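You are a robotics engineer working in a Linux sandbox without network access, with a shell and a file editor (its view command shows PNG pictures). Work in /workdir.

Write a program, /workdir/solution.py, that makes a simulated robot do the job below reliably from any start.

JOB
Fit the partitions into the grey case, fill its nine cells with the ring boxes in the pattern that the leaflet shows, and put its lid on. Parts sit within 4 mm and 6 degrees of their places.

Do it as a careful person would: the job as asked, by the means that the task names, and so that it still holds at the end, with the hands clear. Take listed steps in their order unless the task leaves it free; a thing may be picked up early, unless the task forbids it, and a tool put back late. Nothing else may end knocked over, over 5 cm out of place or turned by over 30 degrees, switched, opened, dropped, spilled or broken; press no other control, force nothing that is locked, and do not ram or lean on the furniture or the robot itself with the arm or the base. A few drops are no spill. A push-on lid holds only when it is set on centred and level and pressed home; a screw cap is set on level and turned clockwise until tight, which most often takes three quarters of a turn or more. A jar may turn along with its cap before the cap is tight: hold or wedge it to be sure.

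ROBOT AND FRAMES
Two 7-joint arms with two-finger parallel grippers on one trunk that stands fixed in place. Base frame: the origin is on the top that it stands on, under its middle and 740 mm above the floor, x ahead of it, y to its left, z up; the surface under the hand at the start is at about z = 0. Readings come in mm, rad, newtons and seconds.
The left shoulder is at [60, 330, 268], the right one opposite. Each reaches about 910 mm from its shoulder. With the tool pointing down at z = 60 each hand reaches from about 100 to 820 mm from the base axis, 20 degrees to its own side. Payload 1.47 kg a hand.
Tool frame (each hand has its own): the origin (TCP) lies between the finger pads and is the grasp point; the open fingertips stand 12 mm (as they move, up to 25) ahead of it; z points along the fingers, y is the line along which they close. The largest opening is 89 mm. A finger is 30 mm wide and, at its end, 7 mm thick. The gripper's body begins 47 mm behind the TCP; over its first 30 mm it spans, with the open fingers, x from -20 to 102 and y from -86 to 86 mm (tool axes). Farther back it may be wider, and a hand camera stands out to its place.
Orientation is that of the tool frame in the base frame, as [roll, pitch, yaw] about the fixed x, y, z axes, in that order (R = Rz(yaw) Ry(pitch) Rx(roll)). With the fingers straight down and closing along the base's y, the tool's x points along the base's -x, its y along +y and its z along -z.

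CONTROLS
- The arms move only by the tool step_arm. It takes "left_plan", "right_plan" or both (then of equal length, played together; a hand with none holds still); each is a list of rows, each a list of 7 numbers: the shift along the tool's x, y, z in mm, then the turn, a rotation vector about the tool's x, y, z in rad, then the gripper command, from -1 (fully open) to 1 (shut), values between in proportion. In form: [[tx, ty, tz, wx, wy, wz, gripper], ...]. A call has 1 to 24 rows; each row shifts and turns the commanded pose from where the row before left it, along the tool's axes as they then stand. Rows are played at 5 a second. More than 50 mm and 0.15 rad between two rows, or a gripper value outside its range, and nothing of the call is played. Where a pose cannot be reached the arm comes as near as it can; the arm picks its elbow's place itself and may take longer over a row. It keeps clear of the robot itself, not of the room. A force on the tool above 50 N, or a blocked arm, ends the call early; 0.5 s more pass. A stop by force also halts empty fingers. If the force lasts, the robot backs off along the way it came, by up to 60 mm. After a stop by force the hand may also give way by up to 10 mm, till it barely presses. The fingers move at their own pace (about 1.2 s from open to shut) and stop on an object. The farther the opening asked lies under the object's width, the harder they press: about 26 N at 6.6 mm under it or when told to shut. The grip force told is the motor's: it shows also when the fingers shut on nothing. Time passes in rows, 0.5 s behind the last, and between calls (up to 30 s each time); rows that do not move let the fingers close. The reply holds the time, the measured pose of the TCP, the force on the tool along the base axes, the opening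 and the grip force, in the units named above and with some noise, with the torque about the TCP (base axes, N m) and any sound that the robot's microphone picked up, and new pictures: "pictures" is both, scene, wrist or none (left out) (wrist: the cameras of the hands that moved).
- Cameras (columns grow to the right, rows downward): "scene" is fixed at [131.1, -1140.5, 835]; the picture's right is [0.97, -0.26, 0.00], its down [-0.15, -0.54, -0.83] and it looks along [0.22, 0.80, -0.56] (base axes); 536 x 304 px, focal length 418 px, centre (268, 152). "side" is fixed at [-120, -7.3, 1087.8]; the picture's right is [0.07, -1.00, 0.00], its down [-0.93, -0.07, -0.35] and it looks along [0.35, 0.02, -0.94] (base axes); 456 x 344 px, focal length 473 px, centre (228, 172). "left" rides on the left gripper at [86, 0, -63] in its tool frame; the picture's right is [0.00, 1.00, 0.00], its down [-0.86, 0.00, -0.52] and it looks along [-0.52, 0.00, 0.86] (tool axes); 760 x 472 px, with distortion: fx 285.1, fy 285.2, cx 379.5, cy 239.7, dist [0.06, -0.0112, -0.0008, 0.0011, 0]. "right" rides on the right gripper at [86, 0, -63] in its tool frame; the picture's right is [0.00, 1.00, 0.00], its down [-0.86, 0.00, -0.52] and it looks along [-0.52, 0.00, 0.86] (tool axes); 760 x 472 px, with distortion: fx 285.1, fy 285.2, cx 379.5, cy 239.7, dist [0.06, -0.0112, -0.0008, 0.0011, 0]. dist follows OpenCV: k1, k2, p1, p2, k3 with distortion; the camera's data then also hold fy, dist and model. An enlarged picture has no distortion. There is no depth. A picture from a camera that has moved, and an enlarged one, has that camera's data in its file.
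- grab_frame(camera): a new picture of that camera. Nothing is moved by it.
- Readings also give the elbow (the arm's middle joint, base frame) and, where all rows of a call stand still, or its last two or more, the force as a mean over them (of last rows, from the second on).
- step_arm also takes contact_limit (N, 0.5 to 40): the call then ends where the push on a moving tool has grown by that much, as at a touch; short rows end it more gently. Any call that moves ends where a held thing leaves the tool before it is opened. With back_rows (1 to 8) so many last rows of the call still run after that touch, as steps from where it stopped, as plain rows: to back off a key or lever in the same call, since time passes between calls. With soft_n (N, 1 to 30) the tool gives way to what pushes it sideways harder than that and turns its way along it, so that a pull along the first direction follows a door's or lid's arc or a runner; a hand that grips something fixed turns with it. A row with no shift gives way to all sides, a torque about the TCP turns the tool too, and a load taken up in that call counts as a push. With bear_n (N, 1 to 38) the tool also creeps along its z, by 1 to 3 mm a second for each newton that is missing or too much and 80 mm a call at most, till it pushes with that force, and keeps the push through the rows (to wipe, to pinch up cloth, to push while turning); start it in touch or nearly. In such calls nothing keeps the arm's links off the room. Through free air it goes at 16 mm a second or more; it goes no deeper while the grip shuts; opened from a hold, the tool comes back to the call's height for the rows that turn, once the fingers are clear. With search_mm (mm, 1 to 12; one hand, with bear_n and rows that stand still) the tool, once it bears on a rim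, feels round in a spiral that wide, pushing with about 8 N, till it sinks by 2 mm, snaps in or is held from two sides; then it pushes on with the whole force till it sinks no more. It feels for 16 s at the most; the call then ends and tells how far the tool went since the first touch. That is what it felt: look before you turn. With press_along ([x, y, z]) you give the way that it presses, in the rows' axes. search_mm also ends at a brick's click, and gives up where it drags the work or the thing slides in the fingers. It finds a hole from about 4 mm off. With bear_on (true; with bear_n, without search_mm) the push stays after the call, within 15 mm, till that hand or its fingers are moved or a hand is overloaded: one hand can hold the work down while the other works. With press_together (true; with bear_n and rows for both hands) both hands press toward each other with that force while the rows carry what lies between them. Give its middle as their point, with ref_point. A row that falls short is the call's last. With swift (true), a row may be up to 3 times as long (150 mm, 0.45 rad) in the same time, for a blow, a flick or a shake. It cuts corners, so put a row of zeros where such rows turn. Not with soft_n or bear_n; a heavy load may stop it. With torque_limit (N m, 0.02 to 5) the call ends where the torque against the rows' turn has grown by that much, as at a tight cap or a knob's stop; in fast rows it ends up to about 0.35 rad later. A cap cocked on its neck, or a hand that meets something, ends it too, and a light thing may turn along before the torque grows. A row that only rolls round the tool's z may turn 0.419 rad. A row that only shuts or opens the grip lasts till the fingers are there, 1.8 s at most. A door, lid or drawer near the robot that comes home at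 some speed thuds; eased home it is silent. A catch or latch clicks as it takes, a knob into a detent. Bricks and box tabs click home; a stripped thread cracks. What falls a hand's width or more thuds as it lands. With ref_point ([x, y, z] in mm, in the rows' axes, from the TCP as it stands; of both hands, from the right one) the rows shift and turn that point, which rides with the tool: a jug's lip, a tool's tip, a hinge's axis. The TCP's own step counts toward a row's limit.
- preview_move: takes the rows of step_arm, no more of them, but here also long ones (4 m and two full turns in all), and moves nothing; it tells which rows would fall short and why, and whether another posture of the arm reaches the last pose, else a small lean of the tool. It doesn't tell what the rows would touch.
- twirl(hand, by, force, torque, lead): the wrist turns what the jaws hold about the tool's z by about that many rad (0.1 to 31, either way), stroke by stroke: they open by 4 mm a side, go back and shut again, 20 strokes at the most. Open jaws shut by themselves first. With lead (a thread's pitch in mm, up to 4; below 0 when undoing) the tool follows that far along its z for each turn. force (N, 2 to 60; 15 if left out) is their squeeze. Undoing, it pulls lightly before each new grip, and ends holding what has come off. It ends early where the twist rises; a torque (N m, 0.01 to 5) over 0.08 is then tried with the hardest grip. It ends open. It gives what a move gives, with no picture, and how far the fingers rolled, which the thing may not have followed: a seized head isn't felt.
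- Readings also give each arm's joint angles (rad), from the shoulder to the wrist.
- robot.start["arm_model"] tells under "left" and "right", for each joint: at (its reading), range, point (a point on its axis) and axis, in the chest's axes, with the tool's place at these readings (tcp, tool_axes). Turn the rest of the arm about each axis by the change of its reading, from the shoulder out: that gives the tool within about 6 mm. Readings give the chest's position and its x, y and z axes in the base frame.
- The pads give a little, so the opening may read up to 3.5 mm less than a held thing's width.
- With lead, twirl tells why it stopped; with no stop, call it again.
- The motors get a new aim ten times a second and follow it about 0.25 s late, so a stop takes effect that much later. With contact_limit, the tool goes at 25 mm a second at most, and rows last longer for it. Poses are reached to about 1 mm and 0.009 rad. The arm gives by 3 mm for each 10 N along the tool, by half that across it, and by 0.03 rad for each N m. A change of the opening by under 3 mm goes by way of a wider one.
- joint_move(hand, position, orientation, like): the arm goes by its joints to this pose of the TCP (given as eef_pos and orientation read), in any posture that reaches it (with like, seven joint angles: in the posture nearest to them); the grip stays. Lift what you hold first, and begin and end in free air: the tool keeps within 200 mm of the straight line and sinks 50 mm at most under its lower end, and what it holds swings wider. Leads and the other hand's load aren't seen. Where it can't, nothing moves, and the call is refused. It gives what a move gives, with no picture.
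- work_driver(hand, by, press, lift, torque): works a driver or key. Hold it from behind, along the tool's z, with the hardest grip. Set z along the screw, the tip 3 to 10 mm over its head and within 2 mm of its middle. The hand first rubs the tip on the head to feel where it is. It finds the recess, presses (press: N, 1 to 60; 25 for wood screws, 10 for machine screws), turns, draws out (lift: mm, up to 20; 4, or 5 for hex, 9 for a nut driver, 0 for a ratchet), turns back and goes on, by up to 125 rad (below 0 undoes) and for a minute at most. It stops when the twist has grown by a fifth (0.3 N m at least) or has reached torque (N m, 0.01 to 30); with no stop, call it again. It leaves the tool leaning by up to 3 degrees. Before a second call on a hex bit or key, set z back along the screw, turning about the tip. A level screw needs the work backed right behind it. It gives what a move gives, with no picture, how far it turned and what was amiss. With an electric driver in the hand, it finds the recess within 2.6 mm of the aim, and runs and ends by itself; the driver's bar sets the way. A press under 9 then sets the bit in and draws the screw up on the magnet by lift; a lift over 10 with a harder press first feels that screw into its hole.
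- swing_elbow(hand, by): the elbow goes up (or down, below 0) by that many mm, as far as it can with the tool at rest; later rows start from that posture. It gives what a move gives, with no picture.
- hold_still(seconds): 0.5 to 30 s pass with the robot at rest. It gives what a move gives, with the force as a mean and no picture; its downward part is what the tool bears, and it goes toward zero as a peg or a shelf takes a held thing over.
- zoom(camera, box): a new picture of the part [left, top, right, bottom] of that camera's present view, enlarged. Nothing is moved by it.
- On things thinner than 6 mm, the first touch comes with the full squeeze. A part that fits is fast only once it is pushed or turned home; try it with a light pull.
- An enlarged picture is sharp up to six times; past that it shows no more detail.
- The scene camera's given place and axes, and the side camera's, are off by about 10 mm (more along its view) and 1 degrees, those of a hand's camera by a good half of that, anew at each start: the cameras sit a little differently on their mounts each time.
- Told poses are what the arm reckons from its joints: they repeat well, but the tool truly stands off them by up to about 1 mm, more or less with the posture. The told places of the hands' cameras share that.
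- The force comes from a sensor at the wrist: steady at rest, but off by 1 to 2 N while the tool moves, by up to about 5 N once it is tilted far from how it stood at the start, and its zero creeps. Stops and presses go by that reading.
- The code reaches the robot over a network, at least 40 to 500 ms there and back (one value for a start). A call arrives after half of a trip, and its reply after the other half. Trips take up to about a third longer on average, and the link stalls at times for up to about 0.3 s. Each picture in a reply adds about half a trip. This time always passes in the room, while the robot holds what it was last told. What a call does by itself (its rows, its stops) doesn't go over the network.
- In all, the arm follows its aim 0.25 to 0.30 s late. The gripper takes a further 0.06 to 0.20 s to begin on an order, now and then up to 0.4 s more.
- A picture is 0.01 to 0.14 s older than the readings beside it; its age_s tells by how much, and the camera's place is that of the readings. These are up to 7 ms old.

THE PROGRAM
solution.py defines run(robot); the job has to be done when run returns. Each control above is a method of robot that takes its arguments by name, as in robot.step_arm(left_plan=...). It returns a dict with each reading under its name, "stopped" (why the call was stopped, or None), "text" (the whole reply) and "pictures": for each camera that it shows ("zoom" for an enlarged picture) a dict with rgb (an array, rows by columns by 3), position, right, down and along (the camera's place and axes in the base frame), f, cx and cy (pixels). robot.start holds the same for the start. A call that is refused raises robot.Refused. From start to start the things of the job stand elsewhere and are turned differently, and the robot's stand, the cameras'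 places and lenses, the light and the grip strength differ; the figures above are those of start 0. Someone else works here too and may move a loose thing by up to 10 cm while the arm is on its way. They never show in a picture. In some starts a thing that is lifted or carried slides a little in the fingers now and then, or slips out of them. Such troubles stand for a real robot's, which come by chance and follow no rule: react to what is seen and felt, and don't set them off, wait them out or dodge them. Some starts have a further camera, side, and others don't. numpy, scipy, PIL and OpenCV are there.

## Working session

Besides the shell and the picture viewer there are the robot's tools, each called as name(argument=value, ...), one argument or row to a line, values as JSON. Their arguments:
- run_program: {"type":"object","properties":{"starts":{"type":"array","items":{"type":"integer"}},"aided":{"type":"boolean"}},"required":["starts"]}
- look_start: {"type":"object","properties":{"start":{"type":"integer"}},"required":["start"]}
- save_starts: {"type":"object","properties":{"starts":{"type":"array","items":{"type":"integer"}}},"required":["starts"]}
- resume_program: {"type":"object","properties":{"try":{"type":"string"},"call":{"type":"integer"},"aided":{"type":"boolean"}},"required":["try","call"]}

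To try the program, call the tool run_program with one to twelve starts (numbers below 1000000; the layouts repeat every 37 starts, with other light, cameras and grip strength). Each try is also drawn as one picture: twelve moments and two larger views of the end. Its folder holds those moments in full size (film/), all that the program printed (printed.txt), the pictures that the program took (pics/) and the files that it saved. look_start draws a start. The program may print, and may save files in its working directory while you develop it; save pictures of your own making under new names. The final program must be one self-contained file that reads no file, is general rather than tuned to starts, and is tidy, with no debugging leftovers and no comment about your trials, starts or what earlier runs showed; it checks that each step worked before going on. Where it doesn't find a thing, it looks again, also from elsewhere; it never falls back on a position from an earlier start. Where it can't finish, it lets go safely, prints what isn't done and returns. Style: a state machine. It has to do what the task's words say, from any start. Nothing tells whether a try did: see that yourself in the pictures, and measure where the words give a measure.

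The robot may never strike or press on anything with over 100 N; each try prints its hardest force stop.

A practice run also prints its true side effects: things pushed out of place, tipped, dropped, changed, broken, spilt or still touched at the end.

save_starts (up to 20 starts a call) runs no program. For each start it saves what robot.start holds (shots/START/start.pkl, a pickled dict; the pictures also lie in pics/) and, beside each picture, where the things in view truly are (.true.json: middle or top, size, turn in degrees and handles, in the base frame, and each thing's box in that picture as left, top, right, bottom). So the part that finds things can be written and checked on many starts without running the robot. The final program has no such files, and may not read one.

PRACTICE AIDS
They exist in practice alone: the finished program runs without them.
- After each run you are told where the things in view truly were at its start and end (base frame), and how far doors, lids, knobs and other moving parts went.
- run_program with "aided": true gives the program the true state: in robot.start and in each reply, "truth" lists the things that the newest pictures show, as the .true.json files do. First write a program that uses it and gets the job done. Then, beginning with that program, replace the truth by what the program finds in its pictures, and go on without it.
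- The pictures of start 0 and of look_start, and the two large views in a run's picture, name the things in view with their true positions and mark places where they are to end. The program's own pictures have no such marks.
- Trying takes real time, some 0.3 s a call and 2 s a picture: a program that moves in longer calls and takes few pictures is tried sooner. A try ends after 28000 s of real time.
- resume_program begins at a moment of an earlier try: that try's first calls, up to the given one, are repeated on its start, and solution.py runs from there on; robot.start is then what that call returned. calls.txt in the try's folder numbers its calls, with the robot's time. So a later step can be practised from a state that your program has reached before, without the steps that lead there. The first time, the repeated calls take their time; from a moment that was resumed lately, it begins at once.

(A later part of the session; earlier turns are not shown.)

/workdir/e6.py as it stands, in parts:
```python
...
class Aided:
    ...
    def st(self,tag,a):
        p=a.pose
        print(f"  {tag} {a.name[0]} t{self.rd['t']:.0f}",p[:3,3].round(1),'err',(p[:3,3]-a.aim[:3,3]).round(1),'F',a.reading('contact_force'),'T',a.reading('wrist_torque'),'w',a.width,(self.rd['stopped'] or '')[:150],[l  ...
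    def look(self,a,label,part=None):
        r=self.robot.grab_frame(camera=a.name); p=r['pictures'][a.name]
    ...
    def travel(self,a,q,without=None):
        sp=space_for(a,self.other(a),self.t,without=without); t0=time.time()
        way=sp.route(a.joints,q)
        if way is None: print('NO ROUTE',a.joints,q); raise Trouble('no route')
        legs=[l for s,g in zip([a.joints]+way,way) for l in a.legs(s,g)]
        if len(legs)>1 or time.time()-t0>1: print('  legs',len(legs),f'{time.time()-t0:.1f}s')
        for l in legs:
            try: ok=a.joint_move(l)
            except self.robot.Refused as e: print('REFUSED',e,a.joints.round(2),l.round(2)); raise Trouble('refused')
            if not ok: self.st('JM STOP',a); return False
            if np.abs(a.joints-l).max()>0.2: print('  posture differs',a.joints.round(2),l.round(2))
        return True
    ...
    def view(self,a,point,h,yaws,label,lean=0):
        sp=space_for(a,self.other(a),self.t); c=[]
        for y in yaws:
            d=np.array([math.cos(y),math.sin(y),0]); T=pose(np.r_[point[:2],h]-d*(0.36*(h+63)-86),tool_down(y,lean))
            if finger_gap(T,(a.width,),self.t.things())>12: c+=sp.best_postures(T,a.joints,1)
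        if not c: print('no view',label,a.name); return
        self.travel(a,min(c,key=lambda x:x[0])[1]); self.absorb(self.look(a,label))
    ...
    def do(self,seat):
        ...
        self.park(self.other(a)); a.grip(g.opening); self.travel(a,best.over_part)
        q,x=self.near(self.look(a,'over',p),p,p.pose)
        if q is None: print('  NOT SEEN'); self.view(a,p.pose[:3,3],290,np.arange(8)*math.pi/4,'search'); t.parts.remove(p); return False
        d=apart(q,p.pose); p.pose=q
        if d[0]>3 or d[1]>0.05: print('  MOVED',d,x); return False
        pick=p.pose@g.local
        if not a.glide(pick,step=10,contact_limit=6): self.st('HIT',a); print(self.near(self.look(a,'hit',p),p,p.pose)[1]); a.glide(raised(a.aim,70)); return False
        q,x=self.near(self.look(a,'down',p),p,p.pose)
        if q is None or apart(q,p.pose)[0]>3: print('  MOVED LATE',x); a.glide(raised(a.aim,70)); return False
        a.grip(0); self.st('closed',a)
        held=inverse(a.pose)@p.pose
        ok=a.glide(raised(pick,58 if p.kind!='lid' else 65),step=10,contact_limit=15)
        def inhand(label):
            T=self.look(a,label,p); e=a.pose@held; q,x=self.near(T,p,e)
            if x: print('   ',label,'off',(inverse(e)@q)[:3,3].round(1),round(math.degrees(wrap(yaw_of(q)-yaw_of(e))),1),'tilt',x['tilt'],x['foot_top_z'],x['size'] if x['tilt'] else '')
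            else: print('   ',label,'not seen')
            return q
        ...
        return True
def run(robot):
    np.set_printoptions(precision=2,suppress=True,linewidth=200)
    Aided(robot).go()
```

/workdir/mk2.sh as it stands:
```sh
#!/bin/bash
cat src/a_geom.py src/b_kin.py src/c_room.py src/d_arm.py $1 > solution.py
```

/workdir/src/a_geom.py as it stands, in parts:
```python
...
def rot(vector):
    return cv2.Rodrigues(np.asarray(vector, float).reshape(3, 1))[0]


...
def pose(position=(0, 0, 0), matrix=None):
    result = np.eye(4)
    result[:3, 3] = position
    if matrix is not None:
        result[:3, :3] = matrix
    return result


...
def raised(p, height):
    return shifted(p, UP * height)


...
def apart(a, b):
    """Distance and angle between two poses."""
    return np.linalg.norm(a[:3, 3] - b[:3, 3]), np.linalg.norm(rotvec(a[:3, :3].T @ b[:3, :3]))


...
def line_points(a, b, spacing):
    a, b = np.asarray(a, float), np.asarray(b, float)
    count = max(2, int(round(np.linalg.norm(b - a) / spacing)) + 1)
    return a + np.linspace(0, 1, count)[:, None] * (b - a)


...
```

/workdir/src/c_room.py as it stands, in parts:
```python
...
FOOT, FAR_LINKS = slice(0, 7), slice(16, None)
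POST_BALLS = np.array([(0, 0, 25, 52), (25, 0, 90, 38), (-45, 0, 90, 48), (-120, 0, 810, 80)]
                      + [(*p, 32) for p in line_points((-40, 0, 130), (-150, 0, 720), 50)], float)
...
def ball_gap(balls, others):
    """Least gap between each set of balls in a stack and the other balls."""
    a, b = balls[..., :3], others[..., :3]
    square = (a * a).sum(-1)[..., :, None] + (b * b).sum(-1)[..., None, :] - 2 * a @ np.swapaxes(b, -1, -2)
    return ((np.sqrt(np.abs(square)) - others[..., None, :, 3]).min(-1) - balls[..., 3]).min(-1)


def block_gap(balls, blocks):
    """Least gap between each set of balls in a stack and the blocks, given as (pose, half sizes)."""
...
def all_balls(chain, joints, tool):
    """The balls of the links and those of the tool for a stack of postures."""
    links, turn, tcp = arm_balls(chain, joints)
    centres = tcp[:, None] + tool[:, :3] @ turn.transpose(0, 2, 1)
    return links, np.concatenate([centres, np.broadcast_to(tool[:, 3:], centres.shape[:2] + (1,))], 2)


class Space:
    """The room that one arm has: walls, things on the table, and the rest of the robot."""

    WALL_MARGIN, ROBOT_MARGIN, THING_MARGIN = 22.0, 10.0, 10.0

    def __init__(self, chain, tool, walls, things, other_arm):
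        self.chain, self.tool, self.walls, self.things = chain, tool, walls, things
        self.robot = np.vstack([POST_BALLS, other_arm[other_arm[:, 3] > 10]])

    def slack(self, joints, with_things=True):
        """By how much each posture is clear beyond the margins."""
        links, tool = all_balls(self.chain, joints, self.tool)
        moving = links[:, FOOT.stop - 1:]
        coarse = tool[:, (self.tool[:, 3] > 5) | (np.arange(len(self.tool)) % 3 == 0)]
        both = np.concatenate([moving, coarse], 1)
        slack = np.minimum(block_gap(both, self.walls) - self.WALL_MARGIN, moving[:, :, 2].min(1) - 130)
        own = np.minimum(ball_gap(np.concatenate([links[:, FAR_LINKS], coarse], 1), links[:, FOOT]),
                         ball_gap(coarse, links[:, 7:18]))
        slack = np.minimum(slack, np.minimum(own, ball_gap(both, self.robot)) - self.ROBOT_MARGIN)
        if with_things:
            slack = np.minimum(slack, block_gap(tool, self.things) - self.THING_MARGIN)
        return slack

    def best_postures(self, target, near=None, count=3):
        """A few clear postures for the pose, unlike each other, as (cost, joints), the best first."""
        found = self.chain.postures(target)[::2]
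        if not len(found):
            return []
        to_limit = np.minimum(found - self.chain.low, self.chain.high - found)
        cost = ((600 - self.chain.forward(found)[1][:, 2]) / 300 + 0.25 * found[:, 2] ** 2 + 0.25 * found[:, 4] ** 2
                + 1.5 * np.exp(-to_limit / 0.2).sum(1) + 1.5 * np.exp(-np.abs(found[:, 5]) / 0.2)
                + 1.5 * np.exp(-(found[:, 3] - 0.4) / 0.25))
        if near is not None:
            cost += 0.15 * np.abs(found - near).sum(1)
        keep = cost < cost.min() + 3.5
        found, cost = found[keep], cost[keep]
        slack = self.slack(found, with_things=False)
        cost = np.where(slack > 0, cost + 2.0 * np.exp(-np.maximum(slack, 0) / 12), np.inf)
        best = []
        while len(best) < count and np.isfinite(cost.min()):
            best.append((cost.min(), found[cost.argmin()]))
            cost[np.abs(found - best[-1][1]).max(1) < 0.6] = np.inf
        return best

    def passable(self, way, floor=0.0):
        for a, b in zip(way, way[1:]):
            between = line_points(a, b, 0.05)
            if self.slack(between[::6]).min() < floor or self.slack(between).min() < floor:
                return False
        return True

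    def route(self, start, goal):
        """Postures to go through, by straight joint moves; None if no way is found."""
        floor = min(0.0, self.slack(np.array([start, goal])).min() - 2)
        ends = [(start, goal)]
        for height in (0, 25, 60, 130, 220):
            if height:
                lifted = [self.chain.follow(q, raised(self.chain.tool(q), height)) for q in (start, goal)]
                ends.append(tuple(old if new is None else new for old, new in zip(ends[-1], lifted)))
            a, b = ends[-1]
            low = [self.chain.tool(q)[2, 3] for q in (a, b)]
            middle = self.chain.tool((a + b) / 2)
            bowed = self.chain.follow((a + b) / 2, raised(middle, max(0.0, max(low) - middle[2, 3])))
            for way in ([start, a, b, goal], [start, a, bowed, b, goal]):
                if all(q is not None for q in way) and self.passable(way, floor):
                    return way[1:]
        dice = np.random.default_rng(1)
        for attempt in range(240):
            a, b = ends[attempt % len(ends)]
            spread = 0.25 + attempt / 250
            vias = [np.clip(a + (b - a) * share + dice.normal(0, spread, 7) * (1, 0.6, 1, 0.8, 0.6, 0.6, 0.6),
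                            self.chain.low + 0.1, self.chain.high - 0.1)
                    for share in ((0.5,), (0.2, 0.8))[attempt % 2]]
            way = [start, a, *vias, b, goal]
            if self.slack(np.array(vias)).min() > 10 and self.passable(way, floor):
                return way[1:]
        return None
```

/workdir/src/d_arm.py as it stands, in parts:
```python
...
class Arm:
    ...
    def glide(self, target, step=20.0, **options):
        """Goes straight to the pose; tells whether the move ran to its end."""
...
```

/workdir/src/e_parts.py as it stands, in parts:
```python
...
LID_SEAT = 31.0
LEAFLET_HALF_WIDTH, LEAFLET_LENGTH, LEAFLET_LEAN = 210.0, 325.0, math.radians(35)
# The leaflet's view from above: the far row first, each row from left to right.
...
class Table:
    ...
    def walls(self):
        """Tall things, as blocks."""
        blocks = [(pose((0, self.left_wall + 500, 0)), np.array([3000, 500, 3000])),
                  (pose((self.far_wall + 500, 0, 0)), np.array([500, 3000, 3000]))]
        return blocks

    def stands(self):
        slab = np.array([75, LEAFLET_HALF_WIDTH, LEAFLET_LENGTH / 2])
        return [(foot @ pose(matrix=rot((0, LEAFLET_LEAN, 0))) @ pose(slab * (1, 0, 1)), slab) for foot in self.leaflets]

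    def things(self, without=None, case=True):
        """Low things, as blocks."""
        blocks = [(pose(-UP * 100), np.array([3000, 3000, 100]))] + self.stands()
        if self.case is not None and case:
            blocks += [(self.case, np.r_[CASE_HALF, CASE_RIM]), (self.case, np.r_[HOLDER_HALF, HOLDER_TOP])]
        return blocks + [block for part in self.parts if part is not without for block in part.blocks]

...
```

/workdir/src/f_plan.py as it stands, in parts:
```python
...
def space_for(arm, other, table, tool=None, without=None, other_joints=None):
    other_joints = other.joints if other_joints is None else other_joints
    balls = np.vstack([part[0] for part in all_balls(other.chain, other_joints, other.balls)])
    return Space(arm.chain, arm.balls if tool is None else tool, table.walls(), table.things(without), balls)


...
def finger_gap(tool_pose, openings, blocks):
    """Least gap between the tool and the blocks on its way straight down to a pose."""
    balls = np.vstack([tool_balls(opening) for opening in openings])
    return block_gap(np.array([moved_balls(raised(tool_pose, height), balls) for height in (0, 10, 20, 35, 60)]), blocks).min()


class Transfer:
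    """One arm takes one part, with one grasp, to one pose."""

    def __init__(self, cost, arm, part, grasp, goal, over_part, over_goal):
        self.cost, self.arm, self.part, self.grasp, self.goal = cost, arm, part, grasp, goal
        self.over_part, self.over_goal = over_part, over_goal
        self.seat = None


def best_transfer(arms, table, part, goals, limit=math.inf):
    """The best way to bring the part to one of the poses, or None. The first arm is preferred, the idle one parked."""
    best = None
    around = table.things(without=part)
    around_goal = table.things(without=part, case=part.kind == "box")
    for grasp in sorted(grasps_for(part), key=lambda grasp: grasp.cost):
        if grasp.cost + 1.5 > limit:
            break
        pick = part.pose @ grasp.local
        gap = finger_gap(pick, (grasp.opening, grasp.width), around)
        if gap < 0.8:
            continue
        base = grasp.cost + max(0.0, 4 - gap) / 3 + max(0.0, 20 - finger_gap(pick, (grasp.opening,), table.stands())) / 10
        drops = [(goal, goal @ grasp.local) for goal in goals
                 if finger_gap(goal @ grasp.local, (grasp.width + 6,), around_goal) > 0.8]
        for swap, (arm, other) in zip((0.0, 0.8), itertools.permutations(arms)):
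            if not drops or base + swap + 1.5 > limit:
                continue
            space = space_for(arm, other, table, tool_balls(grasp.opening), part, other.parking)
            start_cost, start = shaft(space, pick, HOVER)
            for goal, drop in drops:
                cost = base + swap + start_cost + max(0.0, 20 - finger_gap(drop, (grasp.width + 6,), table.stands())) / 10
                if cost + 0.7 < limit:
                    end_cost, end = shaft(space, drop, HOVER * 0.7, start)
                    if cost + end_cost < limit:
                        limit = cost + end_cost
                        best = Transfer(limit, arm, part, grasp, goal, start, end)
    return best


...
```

View /workdir/tmp/m1.png

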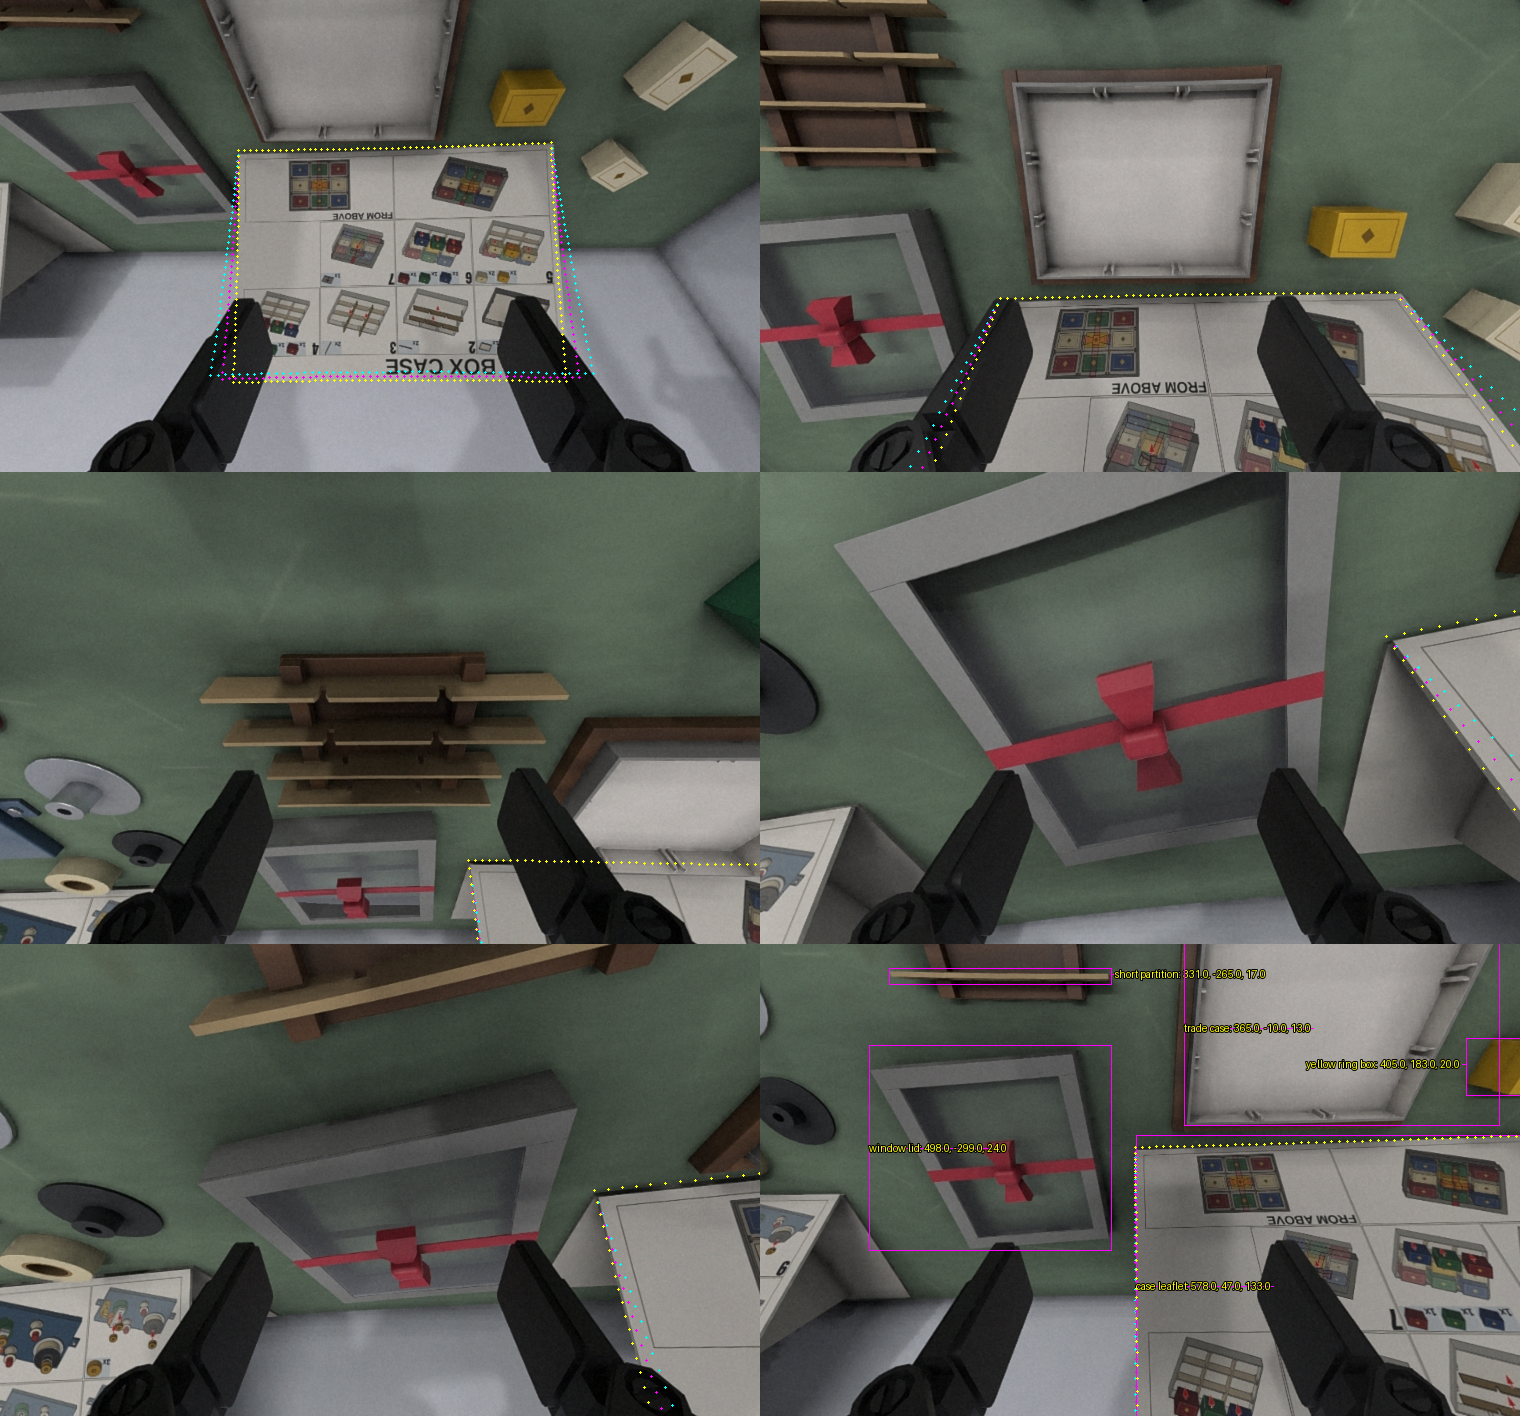

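```bash
cd /workdir; python3 - <<'E'
p='src/c_room.py'; s=open(p).read()
a=s.index('class Space:'); b=s.index('    def best_postures')
s=s[:a]+'''class Space:
    """The room that one arm has: walls, the rest of the robot, leaflet stands and low things."""

    # from the walls, the table top and the robot; links and tool from the stands; tool from low things
    MARGINS = np.array([22.0, 130.0, 10.0, 25.0, 25.0, 10.0])
    ARM_ONLY = slice(0, 4)

    def __init__(self, chain, tool, walls, stands, things, other_arm):
        self.chain, self.tool, self.walls, self.stands, self.things = chain, tool, walls, stands, things
        self.robot = np.vstack([POST_BALLS, other_arm[other_arm[:, 3] > 10]])

    def slack(self, joints, arm_only=False):
        """By how much each posture is clear beyond each margin."""
        links, tool = all_balls(self.chain, joints, self.tool)
        moving = links[:, FOOT.stop - 1:]
        coarse = tool[:, (self.tool[:, 3] > 5) | (np.arange(len(self.tool)) % 3 == 0)]
        both = np.concatenate([moving, coarse], 1)
        robot = np.min([ball_gap(np.concatenate([links[:, FAR_LINKS], coarse], 1), links[:, FOOT]),
                        ball_gap(coarse, links[:, 7:18]), ball_gap(both, self.robot)], 0)
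        gaps = [block_gap(both, self.walls), moving[:, :, 2].min(1), robot, block_gap(moving, self.stands)]
        if not arm_only:
            gaps += [block_gap(tool, self.stands), block_gap(tool, self.things)]
        return np.column_stack(gaps) - self.MARGINS[:len(gaps)]

'''+s[b:]
s=s.replace("slack = self.slack(found, with_things=False)","slack = self.slack(found, arm_only=True).min(1)")
s=s.replace("""    def passable(self, way, floor=0.0):
        for a, b in zip(way, way[1:]):
            between = line_points(a, b, 0.05)
            if self.slack(between[::6]).min() < floor or self.slack(between).min() < floor:
                return False
        return True
""","""    def passable(self, way, floor):
        for a, b in zip(way, way[1:]):
            between = line_points(a, b, 0.04)
            if (self.slack(between[::6]) < floor).any() or (self.slack(between) < floor).any():
                return False
        return True
""").replace("floor = min(0.0, self.slack(np.array([start, goal])).min() - 2)","floor = np.minimum(0.0, self.slack(np.array([start, goal])).min(0) - 2)").replace("    ARM_ONLY = slice(0, 4)\n","")
open(p,'w').write(s)
p='src/e_parts.py'; s=open(p).read()
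s=s.replace("210.0, 325.0, math.radians(35)","210.0, 308.0, math.radians(30)")
s=s.replace("""        slab = np.array([75, LEAFLET_HALF_WIDTH, LEAFLET_LENGTH / 2])
        return [(foot @ pose(matrix=rot((0, LEAFLET_LEAN, 0))) @ pose(slab * (1, 0, 1)), slab) for foot in self.leaflets]
""","""        slab = np.array([85, LEAFLET_HALF_WIDTH, LEAFLET_LENGTH / 2])
        return [(foot @ pose(matrix=rot((0, LEAFLET_LEAN, 0))) @ pose(slab * (1, 0, 1)), slab) for foot in self.leaflets]
""").replace("np.array([3000, 3000, 100]))] + self.stands()","np.array([3000, 3000, 100]))]")
open(p,'w').write(s)
p='src/f_plan.py'; s=open(p).read()
s=s.replace("table.walls(), table.things(without), balls)","table.walls(), table.stands(), table.things(without), balls)").replace("with_things=False","arm_only=True")
s=s.replace("""        if gap < 0.8:
            continue
        base = grasp.cost + max(0.0, 4 - gap) / 3 + max(0.0, 20 - finger_gap(pick, (grasp.opening,), table.stands())) / 10
""","""        base = grasp.cost + max(0.0, 4 - gap) / 3 + stand_cost(table, pick, grasp.opening)
        if gap < 0.8 or base + 1.5 > limit:
            continue
""").replace("max(0.0, 20 - finger_gap(drop, (grasp.width + 6,), table.stands())) / 10","stand_cost(table, drop, grasp.width + 6)")
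s=s.replace("class Transfer:","""def stand_cost(table, tool_pose, opening):
    gap = finger_gap(tool_pose, (opening,), table.stands())
    return max(0.0, 30 - gap) / 10 if gap > 6 else math.inf


class Transfer:""")
open(p,'w').write(s)
p='e6.py'; s=open(p).read()
s=s.replace("self.t.things())>12","self.t.things()+self.t.stands())>12").replace(">0.2: print('  posture",">0.4: print('  posture")
s=s.replace("""def run(robot):
""","""class Timed:
    def __init__(s,r): s.r=r; s.T={}; s.start=r.start; s.Refused=r.Refused; s.t=0
    def __getattr__(s,n):
        def f(**k):
            t=time.time(); r=getattr(s.r,n)(**k); a=s.T.setdefault(n,[0,0,0]); a[0]+=1; a[1]+=time.time()-t
            if 't' in r: a[2]+=r['t']-s.t; s.t=r['t']
            return r
        return f
def run(robot):
    robot=Timed(robot); t0=time.time()
""")+"    print(robot.T,time.time()-t0,time.process_time())\n"
s=s.replace("""        if q is None or apart(q,p.pose)[0]>3: print('  MOVED LATE',x); a.glide(raised(a.aim,70)); return False""","""        if q is None or apart(q,p.pose)[0]>3: print('  MOVED LATE',x); a.glide(raised(a.aim,70)); p.pose=p.pose if q is None else q; return False""")
s=s.replace("""        p=a.pose
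        print(f"  {tag}""","""        p=a.pose
        if tag in ('closed','lowered') and p[2,3]<65 and abs(a.width-39.3)<0.5: return
        print(f"  {tag}""")
open(p,'w').write(s)
E
cat > mk3.sh <<'E'
cat src/a_geom.py src/b_kin.py src/c_room.py src/d_arm.py src/e_parts.py src/f_plan.py $1 > solution.py
E
chmod +x mk3.sh; ./mk3.sh e6.py; python3 t_plan.py $(seq 0 36) | grep -n "NONE\|@"
```

```text
7:6 l1.4 l1.5 l2.0 l1.4 l2.1 l1.1 r2.0 l2.0 l1.4 l4.1@[133. 464.] l3.0/lean14 r1.9 r1.4 r1.2 1s
8:7 l1.3 l1.5 l2.0 l1.4 l1.0 l1.3 l1.1 l1.3 l4.3/lean14/54@[584. 537.] r1.9 r2.3 r1.6 l4.9@[109. 462.] l1.5 1s
16:15 l1.3 l1.3 l1.5 l1.5 l1.1 l1.3 l2.0 l1.4 l1.2 l1.8 l2.2/54 r1.8 l4.1/lean14@[ 83. -53.] r1.8 1s
21:20 l2.1 l3.1 l1.8 l2.2 l1.4 l1.2 l1.7 l1.3 l1.4 l1.7 l4.0/lean26 l3.3 l4.5/lean26@[111. 466.] l1.5 2s
24:23 l1.4 l1.5 l1.3 l1.3 l1.5 l1.2 r1.9 r1.3 r0.9 r1.7 l4.6@[186. 443.] l1.8 l1.0 r1.7 1s
30:29 l1.3 l1.6 l1.5 l1.4 r3.0/54 l2.0 l1.9 l1.1 l1.2 l1.8 r2.0 l2.4 l4.4/lean26@[140. 448.] r1.7 1s
```

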